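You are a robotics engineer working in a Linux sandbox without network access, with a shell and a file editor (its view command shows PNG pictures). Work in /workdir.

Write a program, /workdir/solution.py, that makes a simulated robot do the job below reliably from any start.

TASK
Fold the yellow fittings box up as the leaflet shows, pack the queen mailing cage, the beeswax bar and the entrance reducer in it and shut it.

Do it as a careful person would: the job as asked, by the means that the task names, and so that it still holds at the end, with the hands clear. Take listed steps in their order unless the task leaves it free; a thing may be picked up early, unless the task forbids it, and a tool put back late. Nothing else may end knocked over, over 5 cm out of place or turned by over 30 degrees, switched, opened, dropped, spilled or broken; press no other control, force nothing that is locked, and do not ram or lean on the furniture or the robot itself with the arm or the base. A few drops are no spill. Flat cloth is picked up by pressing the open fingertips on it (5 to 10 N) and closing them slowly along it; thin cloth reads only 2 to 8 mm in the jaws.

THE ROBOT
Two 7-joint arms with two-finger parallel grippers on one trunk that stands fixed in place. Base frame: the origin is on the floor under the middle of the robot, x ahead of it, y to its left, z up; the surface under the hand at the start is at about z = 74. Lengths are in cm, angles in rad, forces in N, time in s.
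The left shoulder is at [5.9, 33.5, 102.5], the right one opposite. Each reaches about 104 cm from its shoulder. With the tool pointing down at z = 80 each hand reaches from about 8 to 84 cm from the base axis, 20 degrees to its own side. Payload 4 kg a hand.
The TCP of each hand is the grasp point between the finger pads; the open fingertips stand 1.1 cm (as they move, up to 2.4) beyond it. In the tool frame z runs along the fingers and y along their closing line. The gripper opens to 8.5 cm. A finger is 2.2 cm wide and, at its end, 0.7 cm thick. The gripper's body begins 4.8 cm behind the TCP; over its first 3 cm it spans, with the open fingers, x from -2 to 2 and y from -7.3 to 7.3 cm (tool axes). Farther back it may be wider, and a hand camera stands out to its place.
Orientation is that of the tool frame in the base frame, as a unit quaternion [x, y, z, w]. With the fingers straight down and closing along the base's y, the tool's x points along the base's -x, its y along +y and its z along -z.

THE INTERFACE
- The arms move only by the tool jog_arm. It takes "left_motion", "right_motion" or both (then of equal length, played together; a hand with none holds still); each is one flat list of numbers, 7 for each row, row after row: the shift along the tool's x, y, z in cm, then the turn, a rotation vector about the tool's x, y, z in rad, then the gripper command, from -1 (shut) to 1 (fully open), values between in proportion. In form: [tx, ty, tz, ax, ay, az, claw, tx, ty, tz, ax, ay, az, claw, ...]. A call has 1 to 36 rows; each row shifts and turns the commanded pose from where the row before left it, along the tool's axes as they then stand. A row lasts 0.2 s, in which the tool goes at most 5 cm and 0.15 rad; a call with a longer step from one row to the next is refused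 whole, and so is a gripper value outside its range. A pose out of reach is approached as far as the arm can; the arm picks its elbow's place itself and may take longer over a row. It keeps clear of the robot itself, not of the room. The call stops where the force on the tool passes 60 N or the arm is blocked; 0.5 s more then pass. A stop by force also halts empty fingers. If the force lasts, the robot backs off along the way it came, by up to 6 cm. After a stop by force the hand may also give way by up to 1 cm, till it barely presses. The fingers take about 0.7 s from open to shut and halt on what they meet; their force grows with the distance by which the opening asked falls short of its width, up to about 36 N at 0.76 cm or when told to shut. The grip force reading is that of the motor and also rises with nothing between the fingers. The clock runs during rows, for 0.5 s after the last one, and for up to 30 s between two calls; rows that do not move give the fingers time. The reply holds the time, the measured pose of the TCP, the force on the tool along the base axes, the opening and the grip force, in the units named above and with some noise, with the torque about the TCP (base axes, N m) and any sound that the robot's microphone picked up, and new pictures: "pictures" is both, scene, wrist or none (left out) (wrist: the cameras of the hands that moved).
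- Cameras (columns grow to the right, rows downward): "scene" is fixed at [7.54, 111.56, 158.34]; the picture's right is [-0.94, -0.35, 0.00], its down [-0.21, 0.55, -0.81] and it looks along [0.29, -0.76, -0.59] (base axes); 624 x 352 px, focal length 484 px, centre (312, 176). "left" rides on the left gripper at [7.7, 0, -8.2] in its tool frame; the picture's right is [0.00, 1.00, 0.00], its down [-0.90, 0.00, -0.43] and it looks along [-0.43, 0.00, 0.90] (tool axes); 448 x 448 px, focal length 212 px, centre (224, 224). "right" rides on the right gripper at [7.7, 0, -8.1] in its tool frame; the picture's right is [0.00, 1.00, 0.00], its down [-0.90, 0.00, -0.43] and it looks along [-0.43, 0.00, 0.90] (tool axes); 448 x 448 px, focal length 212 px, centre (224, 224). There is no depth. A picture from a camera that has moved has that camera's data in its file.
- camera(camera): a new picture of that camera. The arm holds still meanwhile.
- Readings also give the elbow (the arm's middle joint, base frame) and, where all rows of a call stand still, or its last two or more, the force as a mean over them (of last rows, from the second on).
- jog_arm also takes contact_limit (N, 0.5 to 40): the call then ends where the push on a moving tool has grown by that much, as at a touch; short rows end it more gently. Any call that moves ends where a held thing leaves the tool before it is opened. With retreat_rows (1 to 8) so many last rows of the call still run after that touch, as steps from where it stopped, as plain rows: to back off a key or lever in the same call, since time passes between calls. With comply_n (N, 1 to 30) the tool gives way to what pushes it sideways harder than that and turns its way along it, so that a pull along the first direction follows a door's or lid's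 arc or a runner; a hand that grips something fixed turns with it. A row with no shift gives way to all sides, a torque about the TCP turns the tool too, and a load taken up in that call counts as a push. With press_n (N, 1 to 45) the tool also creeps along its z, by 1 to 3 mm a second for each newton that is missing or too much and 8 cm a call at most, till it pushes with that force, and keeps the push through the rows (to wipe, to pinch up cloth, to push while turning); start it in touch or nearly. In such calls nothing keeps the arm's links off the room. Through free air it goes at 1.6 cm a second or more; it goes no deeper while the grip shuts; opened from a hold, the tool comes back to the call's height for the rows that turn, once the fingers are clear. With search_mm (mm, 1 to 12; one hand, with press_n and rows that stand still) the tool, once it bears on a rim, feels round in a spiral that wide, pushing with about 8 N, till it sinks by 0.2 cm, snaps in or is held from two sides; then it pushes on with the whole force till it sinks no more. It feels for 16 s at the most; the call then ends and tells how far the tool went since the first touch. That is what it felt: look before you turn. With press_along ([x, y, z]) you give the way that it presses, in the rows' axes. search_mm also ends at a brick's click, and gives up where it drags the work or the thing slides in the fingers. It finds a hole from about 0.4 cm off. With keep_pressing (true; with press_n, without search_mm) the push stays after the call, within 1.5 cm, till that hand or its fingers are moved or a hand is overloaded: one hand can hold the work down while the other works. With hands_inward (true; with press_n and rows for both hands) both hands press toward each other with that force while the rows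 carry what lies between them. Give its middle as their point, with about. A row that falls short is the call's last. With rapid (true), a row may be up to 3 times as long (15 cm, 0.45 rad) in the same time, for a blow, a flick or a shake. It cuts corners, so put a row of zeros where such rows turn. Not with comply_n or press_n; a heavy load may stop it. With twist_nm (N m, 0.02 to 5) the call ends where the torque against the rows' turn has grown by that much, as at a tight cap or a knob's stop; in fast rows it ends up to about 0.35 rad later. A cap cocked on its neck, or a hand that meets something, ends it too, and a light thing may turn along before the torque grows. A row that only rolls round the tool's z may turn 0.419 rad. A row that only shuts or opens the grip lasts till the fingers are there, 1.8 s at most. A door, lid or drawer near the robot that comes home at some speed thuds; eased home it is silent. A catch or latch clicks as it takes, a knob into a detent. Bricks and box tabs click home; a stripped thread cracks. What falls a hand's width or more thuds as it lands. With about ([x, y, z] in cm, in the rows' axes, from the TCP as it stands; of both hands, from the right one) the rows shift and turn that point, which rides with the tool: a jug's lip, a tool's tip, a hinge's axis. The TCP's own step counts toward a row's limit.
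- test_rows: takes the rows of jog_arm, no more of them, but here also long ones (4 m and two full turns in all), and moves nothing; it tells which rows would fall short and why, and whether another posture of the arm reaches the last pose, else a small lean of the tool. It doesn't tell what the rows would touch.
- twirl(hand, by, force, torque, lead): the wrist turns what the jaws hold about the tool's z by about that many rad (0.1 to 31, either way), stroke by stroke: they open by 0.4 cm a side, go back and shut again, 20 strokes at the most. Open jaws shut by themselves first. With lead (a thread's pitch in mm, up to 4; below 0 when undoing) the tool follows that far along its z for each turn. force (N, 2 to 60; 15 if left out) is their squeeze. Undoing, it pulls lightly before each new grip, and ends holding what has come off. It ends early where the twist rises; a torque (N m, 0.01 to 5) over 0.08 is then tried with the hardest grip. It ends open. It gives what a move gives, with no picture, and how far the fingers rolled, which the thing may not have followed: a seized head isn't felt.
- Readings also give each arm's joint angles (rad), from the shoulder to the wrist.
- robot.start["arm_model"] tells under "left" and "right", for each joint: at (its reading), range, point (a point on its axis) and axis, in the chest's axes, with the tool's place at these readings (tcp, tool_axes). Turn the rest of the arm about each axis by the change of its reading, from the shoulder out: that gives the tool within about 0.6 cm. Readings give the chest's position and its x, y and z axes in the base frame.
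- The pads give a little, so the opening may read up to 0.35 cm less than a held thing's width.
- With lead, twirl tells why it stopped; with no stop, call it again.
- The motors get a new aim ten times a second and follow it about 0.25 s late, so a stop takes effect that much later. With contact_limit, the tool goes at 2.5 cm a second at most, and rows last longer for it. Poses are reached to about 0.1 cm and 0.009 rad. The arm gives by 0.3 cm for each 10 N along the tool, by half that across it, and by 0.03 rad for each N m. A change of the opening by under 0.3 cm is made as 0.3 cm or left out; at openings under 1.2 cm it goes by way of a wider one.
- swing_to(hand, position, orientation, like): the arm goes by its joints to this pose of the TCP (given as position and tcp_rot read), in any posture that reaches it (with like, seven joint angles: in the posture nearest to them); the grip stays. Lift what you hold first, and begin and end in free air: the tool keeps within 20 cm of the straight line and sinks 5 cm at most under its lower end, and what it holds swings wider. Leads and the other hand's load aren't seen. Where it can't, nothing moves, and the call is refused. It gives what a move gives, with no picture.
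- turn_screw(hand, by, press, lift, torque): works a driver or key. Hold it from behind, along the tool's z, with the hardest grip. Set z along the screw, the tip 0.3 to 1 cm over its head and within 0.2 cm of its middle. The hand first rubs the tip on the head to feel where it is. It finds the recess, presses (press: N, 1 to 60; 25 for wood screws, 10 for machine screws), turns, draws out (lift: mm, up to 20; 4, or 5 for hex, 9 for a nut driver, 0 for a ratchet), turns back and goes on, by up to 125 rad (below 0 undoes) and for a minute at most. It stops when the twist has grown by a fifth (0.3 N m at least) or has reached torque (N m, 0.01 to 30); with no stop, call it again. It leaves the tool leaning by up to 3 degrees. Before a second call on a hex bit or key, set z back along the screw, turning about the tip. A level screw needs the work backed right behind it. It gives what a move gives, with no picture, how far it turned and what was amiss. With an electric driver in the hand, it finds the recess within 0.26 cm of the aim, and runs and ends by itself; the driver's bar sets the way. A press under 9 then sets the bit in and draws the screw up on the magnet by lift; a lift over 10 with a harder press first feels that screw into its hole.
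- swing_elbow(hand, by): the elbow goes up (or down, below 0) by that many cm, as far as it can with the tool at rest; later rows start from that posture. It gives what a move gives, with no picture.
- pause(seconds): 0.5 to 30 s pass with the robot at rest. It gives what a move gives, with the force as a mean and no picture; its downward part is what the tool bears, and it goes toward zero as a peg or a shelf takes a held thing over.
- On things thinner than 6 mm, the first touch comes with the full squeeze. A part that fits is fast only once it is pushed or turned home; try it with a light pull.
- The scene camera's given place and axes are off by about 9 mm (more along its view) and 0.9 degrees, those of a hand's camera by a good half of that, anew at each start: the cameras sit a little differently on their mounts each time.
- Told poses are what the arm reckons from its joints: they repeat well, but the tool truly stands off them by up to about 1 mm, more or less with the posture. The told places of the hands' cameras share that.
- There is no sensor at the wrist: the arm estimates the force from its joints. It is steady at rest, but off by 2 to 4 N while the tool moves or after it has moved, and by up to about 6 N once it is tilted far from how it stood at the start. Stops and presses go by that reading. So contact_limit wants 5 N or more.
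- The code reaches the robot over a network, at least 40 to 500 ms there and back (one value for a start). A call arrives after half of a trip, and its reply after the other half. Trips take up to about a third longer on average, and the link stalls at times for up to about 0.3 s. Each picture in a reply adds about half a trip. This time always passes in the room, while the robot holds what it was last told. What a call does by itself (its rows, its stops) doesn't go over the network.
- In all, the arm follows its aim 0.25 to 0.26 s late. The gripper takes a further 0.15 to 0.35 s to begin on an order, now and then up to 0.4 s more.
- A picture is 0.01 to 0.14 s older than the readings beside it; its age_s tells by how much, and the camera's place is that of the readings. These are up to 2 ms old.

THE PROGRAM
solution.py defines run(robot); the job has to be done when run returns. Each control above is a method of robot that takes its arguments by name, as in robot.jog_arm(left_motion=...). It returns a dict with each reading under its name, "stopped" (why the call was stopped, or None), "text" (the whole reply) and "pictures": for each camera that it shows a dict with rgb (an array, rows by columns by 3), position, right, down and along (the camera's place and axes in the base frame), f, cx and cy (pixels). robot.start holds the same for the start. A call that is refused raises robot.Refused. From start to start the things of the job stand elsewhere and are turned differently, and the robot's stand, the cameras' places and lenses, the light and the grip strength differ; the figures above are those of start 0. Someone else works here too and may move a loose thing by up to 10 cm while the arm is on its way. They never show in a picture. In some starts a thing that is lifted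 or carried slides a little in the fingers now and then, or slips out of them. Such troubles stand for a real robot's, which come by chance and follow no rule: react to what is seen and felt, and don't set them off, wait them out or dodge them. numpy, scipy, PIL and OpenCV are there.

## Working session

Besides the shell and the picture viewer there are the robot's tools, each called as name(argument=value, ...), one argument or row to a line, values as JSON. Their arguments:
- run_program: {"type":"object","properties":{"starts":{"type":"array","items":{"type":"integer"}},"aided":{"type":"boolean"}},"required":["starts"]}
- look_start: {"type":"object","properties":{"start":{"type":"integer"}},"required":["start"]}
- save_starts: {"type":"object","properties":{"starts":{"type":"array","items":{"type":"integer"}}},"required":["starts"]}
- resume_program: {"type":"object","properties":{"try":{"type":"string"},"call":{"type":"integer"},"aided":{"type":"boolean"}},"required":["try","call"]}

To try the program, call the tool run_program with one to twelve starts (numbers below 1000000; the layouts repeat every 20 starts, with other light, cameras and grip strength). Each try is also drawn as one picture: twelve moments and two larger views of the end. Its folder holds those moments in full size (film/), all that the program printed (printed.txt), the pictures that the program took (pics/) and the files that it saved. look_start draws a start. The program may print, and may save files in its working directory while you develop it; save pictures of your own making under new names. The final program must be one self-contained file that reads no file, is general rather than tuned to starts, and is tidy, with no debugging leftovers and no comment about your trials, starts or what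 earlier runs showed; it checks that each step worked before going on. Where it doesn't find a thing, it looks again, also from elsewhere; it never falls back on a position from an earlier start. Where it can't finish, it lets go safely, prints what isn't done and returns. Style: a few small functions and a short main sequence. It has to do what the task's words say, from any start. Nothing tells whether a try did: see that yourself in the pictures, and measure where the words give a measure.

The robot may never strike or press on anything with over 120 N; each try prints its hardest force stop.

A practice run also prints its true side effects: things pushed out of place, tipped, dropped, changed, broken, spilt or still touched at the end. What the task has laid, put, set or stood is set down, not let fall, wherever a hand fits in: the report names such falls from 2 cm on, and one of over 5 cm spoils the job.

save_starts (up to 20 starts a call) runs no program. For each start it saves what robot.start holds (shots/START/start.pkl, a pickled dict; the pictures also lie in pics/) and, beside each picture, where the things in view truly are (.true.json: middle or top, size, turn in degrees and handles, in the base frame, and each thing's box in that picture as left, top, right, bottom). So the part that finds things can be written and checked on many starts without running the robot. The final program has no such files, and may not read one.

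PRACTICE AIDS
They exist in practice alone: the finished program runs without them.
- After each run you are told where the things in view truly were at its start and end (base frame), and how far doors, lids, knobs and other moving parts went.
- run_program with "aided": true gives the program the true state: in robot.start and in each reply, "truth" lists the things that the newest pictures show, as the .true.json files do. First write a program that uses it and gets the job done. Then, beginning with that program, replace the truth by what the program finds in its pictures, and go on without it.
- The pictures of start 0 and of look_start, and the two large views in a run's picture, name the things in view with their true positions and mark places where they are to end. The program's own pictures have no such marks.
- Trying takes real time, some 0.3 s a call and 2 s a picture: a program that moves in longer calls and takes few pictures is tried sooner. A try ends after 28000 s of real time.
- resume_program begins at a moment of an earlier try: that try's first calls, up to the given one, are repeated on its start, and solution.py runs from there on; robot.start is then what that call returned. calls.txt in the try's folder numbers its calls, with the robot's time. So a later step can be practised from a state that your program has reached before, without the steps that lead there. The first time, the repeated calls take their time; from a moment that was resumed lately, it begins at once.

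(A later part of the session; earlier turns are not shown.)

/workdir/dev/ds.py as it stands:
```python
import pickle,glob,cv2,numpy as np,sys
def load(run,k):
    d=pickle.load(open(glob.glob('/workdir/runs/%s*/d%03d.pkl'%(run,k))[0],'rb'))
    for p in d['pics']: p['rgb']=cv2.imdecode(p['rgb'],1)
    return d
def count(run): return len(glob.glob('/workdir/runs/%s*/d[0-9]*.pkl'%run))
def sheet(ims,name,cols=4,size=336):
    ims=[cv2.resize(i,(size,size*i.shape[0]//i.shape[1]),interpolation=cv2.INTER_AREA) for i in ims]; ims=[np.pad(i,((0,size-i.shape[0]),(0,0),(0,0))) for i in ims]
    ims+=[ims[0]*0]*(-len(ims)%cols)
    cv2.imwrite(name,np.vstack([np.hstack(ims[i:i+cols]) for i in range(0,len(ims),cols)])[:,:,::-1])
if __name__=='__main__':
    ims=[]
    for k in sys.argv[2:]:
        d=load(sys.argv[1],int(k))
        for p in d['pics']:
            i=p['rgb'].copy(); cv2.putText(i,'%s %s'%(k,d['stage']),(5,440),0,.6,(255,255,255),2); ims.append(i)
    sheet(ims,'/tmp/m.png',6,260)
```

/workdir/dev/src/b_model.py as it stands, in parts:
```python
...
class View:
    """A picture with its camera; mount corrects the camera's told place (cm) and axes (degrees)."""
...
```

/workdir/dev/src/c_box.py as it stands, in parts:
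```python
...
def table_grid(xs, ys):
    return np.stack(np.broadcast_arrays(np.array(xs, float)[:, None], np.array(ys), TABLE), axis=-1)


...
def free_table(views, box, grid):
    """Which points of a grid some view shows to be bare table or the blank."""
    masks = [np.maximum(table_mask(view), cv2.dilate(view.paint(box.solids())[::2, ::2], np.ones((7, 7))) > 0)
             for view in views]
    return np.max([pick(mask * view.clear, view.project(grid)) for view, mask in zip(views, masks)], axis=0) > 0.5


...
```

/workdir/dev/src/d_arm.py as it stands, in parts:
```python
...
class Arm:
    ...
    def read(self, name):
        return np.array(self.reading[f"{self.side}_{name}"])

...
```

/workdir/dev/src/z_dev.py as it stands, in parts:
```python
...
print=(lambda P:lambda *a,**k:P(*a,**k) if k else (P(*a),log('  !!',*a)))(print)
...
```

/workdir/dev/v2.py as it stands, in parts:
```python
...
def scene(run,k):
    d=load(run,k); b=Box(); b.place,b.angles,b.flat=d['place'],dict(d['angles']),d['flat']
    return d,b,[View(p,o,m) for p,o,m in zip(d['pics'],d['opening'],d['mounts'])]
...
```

View /tmp/m.png

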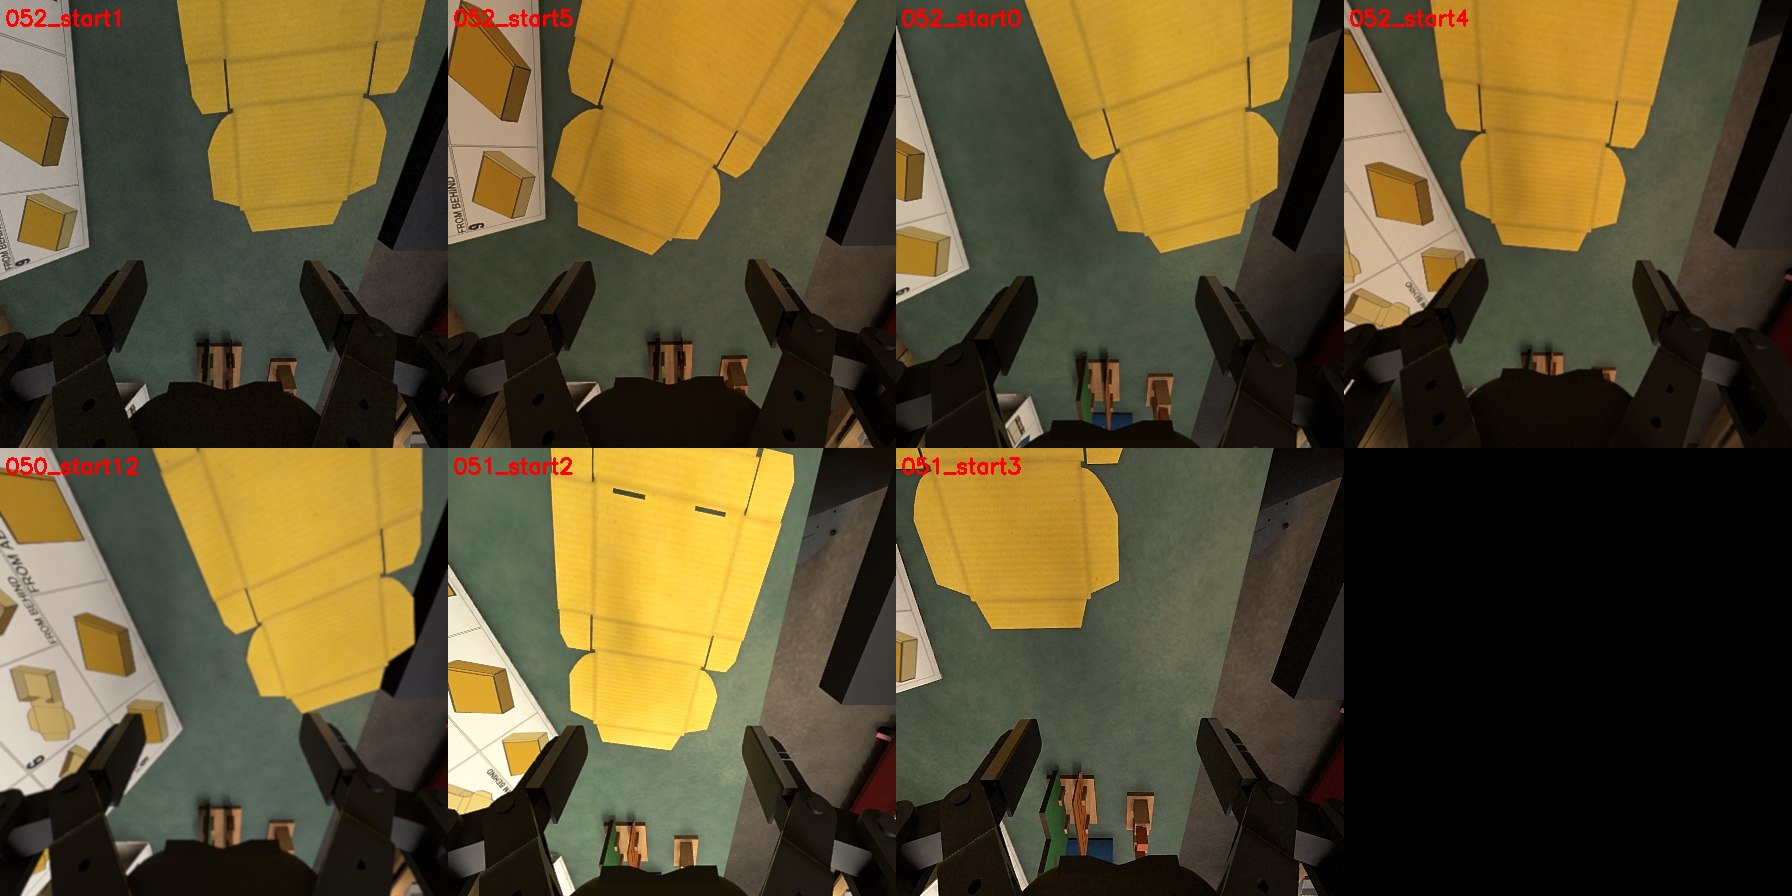

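```bash
cd /workdir && tail -32 runs/052_start0/log.txt | cut -c1-260; tail -32 runs/052_start0/moves.txt | cut -c1-200; python3 -c "
import pickle
s=pickle.load(open('shots/0/start.pkl','rb'))
print(s['arm_model']['right']['range'])
"
```

```text
49 slide the blank to the: => False
66 slide the blank to the:
79 fold up the near side: NS=27/28(13 q0.93) NS=87(15 q0.88)
120 fold up the far side: FS=30/30(18 q0.74) FS=82/83(20 q0.86)
159 fold in the front ears: NFE=82/81(24 q0.93) FFE=81/82(24 q0.93)
   232 heard: click, click
183 roll the front wall ov: FW=2/-0,WT=5/10(27 q0.78) FW=3/15,WT=32/12(29 q0.67)
241 fold in the back ears: NBE=86(34 q0.72) FBE=86/85(34 q0.72)
272 raise the back wall: BW=28,LID=7/8(36 q0.69)
299 lay the lid back: BW=7/6,LID=3/4(38 q0.68)
322 crease the flap: FLA=34/32(41 q0.79) FLA=49/50(43 q0.68)
360 crease the far wing: FW=27/28(46 q0.68) FW=89/89(48 q0.70)
397 crease the near wing: NW=24/25(51 q0.78) NW=89/90(53 q0.63)
  443 look54 [46.07 22.18  1.2 ] moved [ 0.39 -0.01  0.53] err [ 0.39 -0.01  0.47] q 0.64
438 stand the lid up: BW=28,LID=9/8(55 q0.65)
466 pack the queen mailing: 56:q0.0b!60,-21b0.4 57:q0.2b0.1
484 pack the beeswax bar: 59:b0.4 60:b0.0 => TROUBLE
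  !! pack: stopped in row 4 (right hand): the held thing left the tool; the commanded pose is now the measured one
505 pack the beeswax bar: 63:b0.1 64:b0.1
523 pack the entrance redu: 66: 67:e0.2 => TROUBLE
  !! pack: right hand out of reach, approached as far as the arm can: row 1 (row 1: joint 7 at its end (1 is at the shoulder); short by 2.1 cm and 0.105 rad)
  !! letting go: right hand out of reach, approached as far as the arm can: row 3 (row 3: joint 7 at its end (1 is at the shoulder); short by 0.9 cm and 0.0 rad)
  !! pack: right hand out of reach, approached as far as the arm can: row 3 (row 3: joint 7 at its end (1 is at the shoulder); short by 1.1 cm and 0.017 rad)
  !! letting go: right hand out of reach, approached as far as the arm can: row 1 (row 1: joint 7 at its end (1 is at the shoulder); short by 0.6 cm and 0.0 rad)
  !! pack: right hand out of reach, approached as far as the arm can: row 1 (row 1: joint 7 at its end (1 is at the shoulder); short by 0.9 cm and 0.0 rad)
  !! pack: right hand out of reach, approached as far as the arm can: row 1 (row 1: joint 7 at its end (1 is at the shoulder); short by 0.9 cm and 0.017 rad)
  !! pack: right hand out of reach, approached as far as the arm can: row 1 (row 1: joint 7 at its end (1 is at the shoulder); short by 0.9 cm and 0.017 rad)
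  !! pack: right hand out of reach, approached as far as the arm can: row 1 (row 1: joint 7 at its end (1 is at the shoulder); short by 1.0 cm and 0.017 rad)
  !! pack: right hand out of reach, approached as far as the arm can: row 1 (row 1: joint 7 at its end (1 is at the shoulder); short by 1.0 cm and 0.017 rad)
  !! pack: right hand out of reach, approached as far as the arm can: row 1 (row 1: joint 7 at its end (1 is at the shoulder); short by 0.8 cm and 0.0 rad)
FAILED pack the entrance reducer
t 1059 rms [0.07 0.06 0.14]
522 grip r tip [4.61 0.22 0.78] F [-0. -3. -2.] w 4.24  [28.2, -1.6, 119.61] [0.969, 1.15, 0.195, 0.81, -0.188, 1.192, 0.744]
523 rise r tip [4.66 0.1  9.04] F [-1. -1. -3.] w 4.24  [27.59, -3.1, 122.81] [0.96, 1.063, 0.192, 0.726, -0.168, 1.36, 0.731]
524 rise r tip [ 4.69  0.07 16.93] F [-0. -2. -3.] w 4.24  [27.59, -4.09, 124.09] [0.946, 1.028, 0.187, 0.548, -0.155, 1.571, 0.712]
525 travel r tip [  0.85 -27.86  17.01] F [-1. -1. -2.] w 8.52  [23.51, -24.9, 139.91] [0.464, 0.478, -0.169, 1.669, 0.091, 1.0, 2.487]
527 travel r tip [ 10.87 -28.73  17.04] F [-2. -2. -3.] w 8.52  [24.5, -24.13, 139.21] [0.475, 0.51, -0.096, 1.646, 0.255, 0.784, 2.429]
529 travel r tip [ 24.88 -24.49   9.94] F [ 0. -2. -3.] w 4.40  [45.9, -28.31, 115.1] [0.141, 1.281, -1.302, 0.726, 1.21, 1.585, 3.058]
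530 travel r tip [ 25.18 -24.55   9.73] F [-1. -2. -1.] w 4.40  [46.79, -28.4, 111.8] [0.14, 1.361, -1.543, 0.709, 1.442, 1.681, 3.06]
531 grip r tip [ 25.16 -24.55  10.05] F [-1. -2. -1.] w 5.92  [46.79, -28.4, 111.8] [0.14, 1.361, -1.543, 0.709, 1.442, 1.681, 3.06]
532 let_go r tip [ 25.02 -24.72  12.05] F [-1. -1. -4.] w 5.92  [46.9, -28.1, 111.09] [0.148, 1.379, -1.7, 0.693, 1.574, 1.768, 3.053]
533 travel l tip [ 6.02 20.95 21.95] F [-0.  3.  1.] w 8.52  [20.71, 46.82, 139.4] [-0.719, 0.511, -0.82, 1.614, 0.396, 1.189, 2.96]
534 rise r tip [ 25.06 -24.84  12.96] F [-1. -0. -3.] w 5.92  [46.81, -27.91, 111.68] [0.155, 1.365, -1.695, 0.661, 1.557, 1.78, 3.067]
535 grip r tip [ 25.05 -24.83  13.35] F [-1. -0. -3.] w 7.40  [46.81, -27.91, 111.68] [0.155, 1.365, -1.696, 0.661, 1.557, 1.78, 3.067]
536 let_go r tip [ 24.94 -24.95  14.44] F [-1. -1. -3.] w 7.40  [46.6, -27.8, 112.2] [0.157, 1.353, -1.712, 0.651, 1.566, 1.798, 3.065]
537 let_go r tip [ 24.94 -24.96  14.75] F [-1. -1. -2.] w 7.40  [46.7, -27.72, 111.9] [0.162, 1.36, -1.754, 0.648, 1.604, 1.817, 3.065]
538 travel l tip [ 6.01 20.94 22.07] F [-0.  2.  0.] w 8.52  [20.91, 47.4, 139.1] [-0.735, 0.527, -0.852, 1.602, 0.414, 1.21, 2.944]
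539 rise r tip [ 24.94 -25.1   15.43] F [-1. -1. -2.] w 7.40  [46.81, -27.49, 111.3] [0.166, 1.375, -1.847, 0.653, 1.691, 1.857, 3.063]
540 rise r tip [ 24.86 -25.21  15.94] F [-2. -1. -2.] w 7.40  [46.68, -27.59, 111.58] [0.166, 1.367, -1.845, 0.649, 1.686, 1.862, 3.058]
541 travel l tip [ 5.98 21.04 21.93] F [0. 1. 1.] w 8.52  [20.91, 47.49, 139.12] [-0.735, 0.527, -0.85, 1.606, 0.414, 1.206, 2.946]
542 rise r tip [ 24.87 -25.23  16.56] F [ 0. -1. -4.] w 7.40  [46.58, -27.31, 111.99] [0.171, 1.356, -1.848, 0.634, 1.688, 1.871, 3.058]
543 rise r tip [ 24.85 -25.4   17.08] F [ 0. -2. -3.] w 7.40  [46.51, -27.41, 112.41] [0.171, 1.349, -1.847, 0.63, 1.682, 1.876, 3.061]
544 travel l tip [ 5.99 21.06 22.07] F [-2.  1. -0.] w 8.52  [20.63, 47.4, 139.19] [-0.738, 0.52, -0.853, 1.611, 0.415, 1.197, 2.944]
545 rise r tip [ 24.86 -25.48  17.77] F [-1. -1. -4.] w 7.40  [46.4, -27.19, 112.91] [0.175, 1.335, -1.843, 0.613, 1.677, 1.881, 3.063]
546 rise r tip [ 24.74 -25.53  18.24] F [-1. -2. -4.] w 7.40  [46.29, -27.19, 113.2] [0.176, 1.328, -1.841, 0.607, 1.674, 1.887, 3.065]
547 travel l tip [ 6.05 20.92 21.94] F [-2.  1.  0.] w 8.52  [20.7, 47.4, 139.22] [-0.735, 0.522, -0.852, 1.613, 0.415, 1.196, 2.941]
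548 rise r tip [ 24.71 -25.62  18.9 ] F [-1. -3. -3.] w 7.40  [46.21, -27.5, 113.58] [0.169, 1.319, -1.843, 0.616, 1.663, 1.887, 3.056]
549 rise r tip [ 24.74 -25.65  19.16] F [-1. -2. -4.] w 7.40  [46.22, -27.39, 113.8] [0.171, 1.314, -1.841, 0.607, 1.662, 1.89, 3.061]
550 travel l tip [ 5.98 21.05 22.05] F [-1.  1. -0.] w 8.52  [20.91, 47.5, 139.12] [-0.737, 0.527, -0.852, 1.602, 0.414, 1.21, 2.948]
551 rise r tip [ 24.7  -25.8   19.78] F [-1. -1. -2.] w 7.40  [46.11, -27.11, 113.7] [0.18, 1.314, -1.887, 0.593, 1.705, 1.913, 3.061]
552 rise r tip [ 24.61 -25.84  20.22] F [-1. -1. -2.] w 7.40  [46.11, -27.08, 113.99] [0.18, 1.307, -1.885, 0.592, 1.702, 1.918, 3.061]
553 travel l tip [ 6.   21.06 22.07] F [-1.  1. -1.] w 8.52  [20.59, 47.39, 139.2] [-0.742, 0.52, -0.855, 1.611, 0.415, 1.199, 2.953]
554 rise r tip [ 24.67 -25.99  20.83] F [ 0. -1. -2.] w 7.40  [46.01, -27.09, 114.39] [0.182, 1.299, -1.89, 0.579, 1.707, 1.925, 3.063]
555 rise r tip [ 24.57 -26.    21.22] F [-0. -1. -3.] w 7.40  [45.89, -26.89, 114.59] [0.185, 1.292, -1.888, 0.572, 1.703, 1.929, 3.065]
[[-3.05433, 3.05433], [-2.19911, 2.19911], [-3.05433, 3.05433], [0.03491, 2.53073], [-3.05433, 3.05433], [-2.04204, 2.04204], [-3.05433, 3.05433]]
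```

```bash
cd /workdir && python3 -c "
import json,glob,pickle
import numpy as np
for k in range(20):
    seen={}
    for f in glob.glob(f'shots/{k}/pics/*.true.json'):
        d=json.load(open(f))
        d=d if isinstance(d,list) else d.get('things',d)
        for t in d: seen[t['name']]=t
    s=pickle.load(open(f'shots/{k}/start.pkl','rb'))
    print(k,' '.join('%s(%.0f,%.0f,%.0f)'%(n[:3] if n[0]!='f' else 'leaf',*t['centre'][:2],t['yaw']) for n,t in sorted(seen.items()) if 'centre' in t and not n.startswith('yellow fittings box ')),'f %.0f %.0f'%(s['pictures']['left']['f'],s['pictures']['right']['f']),np.round(s['chest position']))
"

```

```text
0 bee(42,-13,-73) ent(70,-4,-130) que(33,-14,-122) yel(42,15,17) f 212 212 [ -0.  -0. 102.]
1 bee(42,-14,21) ent(31,-18,115) leaf(74,23,-101) que(60,-7,42) yel(38,11,6) f 212 212 [  0.  -0. 102.]
2 bee(43,0,92) ent(64,-2,-123) leaf(80,40,-74) que(42,-8,167) yel(47,26,-9) f 212 212 [  0.  -0. 102.]
3 bee(52,-25,68) ent(64,-13,-106) que(44,-25,-91) yel(59,3,1) f 212 212 [ -0.  -0. 102.]
4 bee(47,-16,-89) ent(61,-15,-58) leaf(75,35,-77) que(33,-6,-26) yel(47,16,-6) f 212 212 [  0.  -0. 102.]
5 bee(32,-7,-86) ent(46,-21,-101) leaf(70,17,-103) que(58,-15,-135) yel(41,17,-27) f 212 212 [  0.   0. 102.]
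6 bee(39,-8,-87) ent(34,-20,-14) leaf(76,13,-94) que(56,-5,-53) yel(42,21,19) f 212 212 [ -0.  -0. 102.]
7 bee(48,-11,61) ent(56,-6,105) que(64,-8,73) yel(53,13,-5) f 212 212 [  0.   0. 102.]
8 bee(34,-31,-173) ent(49,-24,65) que(48,-14,-174) yel(42,8,27) f 212 212 [ -0.   0. 102.]
9 bee(66,-9,4) ent(41,-3,-18) leaf(78,40,-74) que(44,-14,-152) yel(44,22,22) f 212 212 [ -0.  -0. 102.]
10 bee(34,-13,-53) ent(60,-26,-124) que(50,-25,-111) yel(53,2,-2) f 212 212 [  0.  -0. 102.]
11 bee(62,-10,-44) ent(53,-15,-81) que(42,-15,-83) yel(44,11,28) f 212 212 [ -0.   0. 102.]
12 bee(44,-7,97) ent(56,1,-113) leaf(68,35,-74) que(28,-3,-174) yel(38,18,23) f 212 212 [ -0.   0. 102.]
13 bee(61,-17,-165) ent(48,-7,-179) leaf(74,30,-93) que(50,-13,-171) yel(42,14,16) f 212 212 [  0.   0. 102.]
14 bee(64,-3,176) ent(44,-1,69) leaf(82,25,-81) que(46,-14,101) yel(43,18,-26) f 212 212 [ -0.   0. 102.]
15 bee(49,-17,-59) ent(72,-8,-179) leaf(80,16,-86) que(35,-13,-100) yel(48,9,-17) f 212 212 [ -0.   0. 102.]
16 bee(37,-4,31) ent(45,-19,-11) leaf(67,27,-88) que(56,-4,-153) yel(36,20,7) f 212 212 [ -0.  -0. 102.]
17 bee(53,-21,161) ent(65,-30,-176) que(38,-15,-157) yel(57,9,-15) f 212 212 [ -0.  -0. 102.]
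18 bee(61,-2,25) ent(54,-15,39) leaf(73,37,-87) que(43,-16,-27) yel(45,12,10) f 212 212 [  0.   0. 102.]
19 bee(61,-11,-135) ent(57,-19,-9) que(44,-13,53) yel(43,14,-15) f 212 212 [  0.   0. 102.]
```

```bash
cd /workdir && cat > dev/lim.py <<'E'
import sys,glob,re,numpy as np
R=np.array([[-3.054,3.054],[-2.199,2.199],[-3.054,3.054],[0.035,2.53],[-3.054,3.054],[-2.042,2.042],[-3.054,3.054]])
for r in sys.argv[1:]:
  for f in sorted(glob.glob('runs/%s*/moves.txt'%r)):
    L=[(int(l.split()[0]),l[:22]) for l in open(f.replace('moves','log')) if l[0].isdigit()]
    out={}
    for l in open(f):
        q=np.array(eval(l[l.rindex('['):])); n=int(l.split()[0]); m=np.minimum(q-R[:,0],R[:,1]-q)
        if m.min()<0.06:
            st=[s for k,s in L if k<n][-1:]; key=(re.sub(r'^\d+ ','',st[0]) if st else '',l.split()[2],int(m.argmin())+1); out.setdefault(key,[]).append(n)
    print(f[5:-10],'; '.join('%s %s q%d x%d'%(*k,len(v)) for k,v in out.items()))
E
python3 dev/lim.py 050 051 052; grep -n " l tip" runs/052_start5/moves.txt | sed -n '1,14p' | cut -c1-170; awk '$1>385 && $1<425 && $3=="l"' runs/052_start5/moves.txt | cut -c1-170
```

```text
050_start12 slide the blank to  l q4 x3; slide the blank to l q4 x2; fold up the near s l q7 x1; fold up the far si l q7 x1; roll the front wal l q4 x3; roll the front wal l q7 x1; fold in the back e l q4 x3; crease the far win l q7 x1; crease the near wi l q4 x8; shut the lid: BW=8 l q7 x3
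050_start2 survey the table:
 l q7 x1; fold up the near si l q7 x1; fold up the far si l q7 x1; crease the near wi l q4 x4; crease the near wi r q4 x4
050_start3 slide the blank to  l q7 x1; fold up the near si l q7 x1; fold up the near s l q7 x2
051_start2 survey the table:
 l q7 x2; clear the blank's w l q7 x2; fold up the near s l q7 x1; fold up the far si l q7 x1
051_start3 survey the table: EL r q7 x1; fold up the near s l q7 x1; fold up the far si l q7 x1
052_start0 fold up the near si l q7 x1; fold up the far si l q7 x1; fold in the back e l q7 x1; raise the back wal l q7 x1; lay the lid back:  l q7 x1; crease the flap: F l q7 x1; crease the far win l q7 x1; crease the near wi l q7 x5; pack the entrance  r q7 x20
052_start1 slide the blank to  l q7 x1; fold up the near si l q7 x1; fold up the far si l q7 x1; fold in the front  l q7 x1; fold in the back e l q7 x1; raise the back wal l q7 x2; lay the lid back:  l q7 x1; crease the flap: F l q7 x1; crease the far win l q7 x1; crease the near wi l q7 x5; stand the lid up:  l q7 x1; pack the queen mai r q7 x6; shut the lid: BW=8 l q7 x1
052_start4 fold up the near si l q7 x1; fold up the far si l q7 x1; fold in the back e l q7 x1; lay the lid back:  l q7 x1; crease the flap: F l q7 x1; crease the far win l q7 x1; crease the near wi l q7 x5; stand the lid up:  l q7 x1; pack the beeswax b l q7 x1; shut the lid: BW=8 l q7 x1
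052_start5 survey the table: EL l q7 x2; fold up the near s l q7 x1; fold up the far si l q7 x1; fold in the front  l q7 x1; roll the front wal l q7 x1; fold in the back e l q7 x1; raise the back wal l q7 x1; lay the lid back:  l q7 x1; crease the flap: F l q7 x1; crease the far win l q7 x1; crease the near wi l q7 x7; crease the near wi l q4 x9; pack the queen mai r q7 x4
1:3 travel l tip [ 7.28  7.11 24.06] F [ 0. -0.  1.] w 8.53  [25.7, 36.19, 139.5] [-0.126, 0.503, -0.653, 1.485, 0.312, 1.258, 2.578]
4:7 travel l tip [ 3.96  6.05 20.02] F [ 1.  1. -0.] w 8.53  [25.29, 38.01, 139.61] [-0.218, 0.503, -0.773, 1.679, 0.387, 1.119, 2.934]
5:9 travel l tip [ 4.   23.99 15.93] F [ 2. -0. -0.] w 8.53  [30.2, 53.39, 130.19] [-0.67, 0.864, -1.154, 1.524, 0.808, 1.29, 3.018]
6:11 travel l tip [ 4.05 24.06 16.06] F [ 1. -1. -0.] w 8.53  [29.71, 52.29, 131.41] [-0.654, 0.826, -1.087, 1.525, 0.752, 1.25, 3.06]
7:13 travel l tip [-0.03 16.98 12.01] F [ 1.  1. -1.] w 8.53  [26.7, 43.49, 137.6] [-0.44, 0.592, -0.682, 1.827, 0.463, 0.883, 1.571]
8:14 travel l tip [-0.02 16.96  3.92] F [1. 1. 1.] w 8.53  [31.8, 43.3, 134.11] [-0.358, 0.73, -0.565, 1.901, 0.588, 0.681, 1.47]
9:16 rise l tip [ 0.   16.9  12.03] F [ 0.  1. -1.] w 8.53  [26.7, 43.4, 137.6] [-0.438, 0.592, -0.682, 1.829, 0.461, 0.883, 1.573]
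10:17 travel l tip [-4.04  9.99 13.95] F [ 1.  1. -1.] w 8.53  [20.71, 34.61, 141.9] [-0.068, 0.363, -0.295, 2.002, 0.148, 0.803, 0.141]
11:19 travel l tip [-4.    9.94 14.06] F [ 1. -1. -2.] w 8.53  [23.0, 43.21, 139.61] [-0.501, 0.501, -0.909, 1.993, 0.51, 0.887, -0.223]
12:21 rise l tip [-4.02  9.42 17.98] F [ 1. -0. -1.] w 8.53  [20.2, 42.8, 140.89] [-0.555, 0.435, -0.965, 1.93, 0.428, 0.991, -0.145]
13:22 travel l tip [-3.36 17.45 21.96] F [ 2.  0. -1.] w 8.53  [21.51, 51.89, 136.69] [-0.843, 0.635, -1.302, 1.738, 0.637, 1.272, 0.963]
14:24 travel l tip [-3.38 17.4  21.99] F [ 0. -0. -0.] w 8.53  [18.8, 41.29, 141.72] [-0.527, 0.38, -0.682, 1.74, 0.264, 1.122, 1.337]
15:26 travel l tip [-13.82  28.9   21.97] F [ 2.  0. -1.] w 0.00  [13.8, 43.8, 142.39] [-0.895, 0.33, -0.63, 1.742, 0.215, 1.138, 1.773]
47:76 travel l tip [ 2.85 22.07 10.98] F [ 1. -1. -0.] w 2.99  [29.2, 44.79, 135.59] [-0.445, 0.675, -0.639, 1.642, 0.471, 0.983, 1.688]
386 travel l tip [-0.01 33.26 11.02] F [ 0. -1. -0.] w 2.99  [16.0, 53.81, 137.61] [-1.091, 0.593, -0.84, 1.908, 0.559, 0.895, -1.644]
389 get_under l tip [-0.1  33.16  0.71] F [ 0.  1. -0.] w 2.99  [22.09, 57.2, 132.91] [-0.96, 0.773, -0.656, 2.004, 0.791, 0.642, -1.841]
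390 crease l tip [ 0.01 31.4  11.08] F [ 1. -1. -1.] w 2.99  [16.41, 53.0, 138.0] [-1.061, 0.578, -0.85, 1.936, 0.562, 0.881, -1.696]
391 rise l tip [-0.   31.33 21.98] F [ 1. -0.  0.] w 2.99  [11.69, 48.9, 141.01] [-1.182, 0.426, -0.995, 1.751, 0.386, 1.176, -1.539]
396 travel l tip [ 6.   20.99 21.74] F [1. 0. 0.] w 8.48  [27.19, 63.92, 121.61] [-0.932, 1.114, -1.831, 1.684, 1.079, 1.752, 2.248]
398 travel l tip [ 5.97 21.01 21.98] F [ 0. -1. -1.] w 8.48  [18.82, 43.3, 141.21] [-0.639, 0.41, -0.644, 1.688, 0.265, 1.134, 3.026]
401 travel l tip [ 0.09 35.99 14.11] F [ 1. -1.  0.] w 2.99  [20.51, 41.0, 141.19] [-0.473, 0.403, 0.136, 1.852, -0.073, 0.89, 0.599]
403 travel l tip [ 0.04 36.02 14.  ] F [ 1. -0. -0.] w 2.99  [14.32, 53.02, 138.6] [-1.141, 0.55, -0.833, 1.831, 0.485, 0.976, 0.061]
410 travel l tip [14.17 20.43 11.04] F [ 1. -0.  0.] w 2.99  [29.3, 48.7, 133.8] [-0.571, 0.742, -0.719, 1.566, 0.543, 1.04, -0.34]
413 pry_up l tip [14.21 20.34  0.84] F [ 1.  0. -1.] w 2.99  [34.01, 49.6, 129.11] [-0.515, 0.894, -0.621, 1.648, 0.668, 0.822, -0.44]
414 touch l tip [14.26 20.29  0.03] F [-2.  0.  1.] w 2.99 touch [34.49, 49.6, 128.71] [-0.506, 0.908, -0.609, 1.646, 0.674, 0.808, -0.445]
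415 pry_up l tip [13.18 20.49  0.38] F [19.  3. -1.] w 2.99  [33.21, 49.4, 130.1] [-0.522, 0.864, -0.597, 1.728, 0.691, 0.731, -0.473]
416 pry_up l tip [11.07 20.43  3.47] F [11.  0. 10.] w 3.04  [30.81, 49.1, 132.4] [-0.555, 0.787, -0.634, 1.772, 0.646, 0.777, -0.449]
417 pry_up l tip [14.74 20.28  4.35] F [ 0. -0. -0.] w 2.99  [32.7, 49.4, 130.59] [-0.531, 0.848, -0.66, 1.606, 0.623, 0.908, -0.401]
418 rise l tip [14.69 20.29 11.09] F [ 1.  0. -0.] w 2.99  [29.7, 48.5, 133.61] [-0.557, 0.747, -0.71, 1.545, 0.538, 1.049, -0.335]
419 travel l tip [11.12 20.39 10.97] F [ 1. -0.  0.] w 2.99  [27.3, 48.42, 135.31] [-0.6, 0.686, -0.719, 1.674, 0.527, 0.984, -0.34]
422 travel l tip [14.71 20.24 10.99] F [ 1. -0.  1.] w 2.99  [29.71, 48.91, 133.39] [-0.565, 0.756, -0.721, 1.539, 0.543, 1.061, -0.333]
```

```bash
cd /workdir && python3 - <<'E'
exec(open('/workdir/dev/v2.py').read())
import json
from PIL import Image
for r in ('052_start1','052_start5','052_start0','052_start4','050_start12','051_start2','051_start3'):
    for f in sorted(glob.glob(f'runs/{r}/pics/0[0-4]*_left.json')):
        j=json.load(open(f))
        if abs(j['position'][0]-46)<1 and abs(j['position'][1]-26.3)<1 and j['position'][2]>100:
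            d,b,V=scene(r,2 if load(r,2)['kind']=='survey' else 1)
            j['rgb']=np.array(Image.open(f[:-4]+'png').convert('RGB')); j['position']=np.array(j['position'])
            v=View(j,8.5,load(r,1)['mounts'][0])
            grid=table_grid(range(30,60),range(42,76))
            F=free_table([v],b,grid)
            print(r,b.place); print(' '.join('%d'%np.append(grid[i,~F[i],1],99).min() for i in range(30)))
E
```

```text
052_start1 [37.87 11.47  6.51]
49 51 99 99 99 99 99 99 99 99 99 72 71 71 71 71 71 71 71 70 71 71 99 99 99 99 99 99 99 99
052_start5 [ 41.15  16.95 -26.82]
49 49 99 99 99 99 99 99 99 99 99 72 71 71 71 71 71 71 71 70 71 71 99 99 99 99 99 99 99 99
052_start0 [41.75 14.87 16.76]
50 50 50 99 99 99 99 99 99 99 99 99 99 99 99 99 99 99 99 75 75 99 99 99 99 75 99 99 99 99
052_start4 [47.47 15.57 -5.67]
50 49 49 50 99 99 99 99 99 99 99 99 99 99 99 99 99 99 99 75 99 99 99 99 99 99 99 99 99 99
050_start12 [37.63 18.25 22.68]
50 50 99 99 99 99 99 99 99 99 99 99 99 99 75 99 75 75 75 75 75 99 99 99 50 47 43 42 42 42
051_start2 [47.14 25.73 -9.29]
49 49 55 99 99 99 99 99 99 99 99 99 99 99 99 99 99 99 99 99 99 99 99 99 99 99 99 99 99 99
051_start3 [58.76  3.28  1.02]
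50 50 50 99 99 99 99 99 75 71 71 71 71 71 71 99 99 99 99 99 99 99 66 66 65 65 66 66 66 65
```

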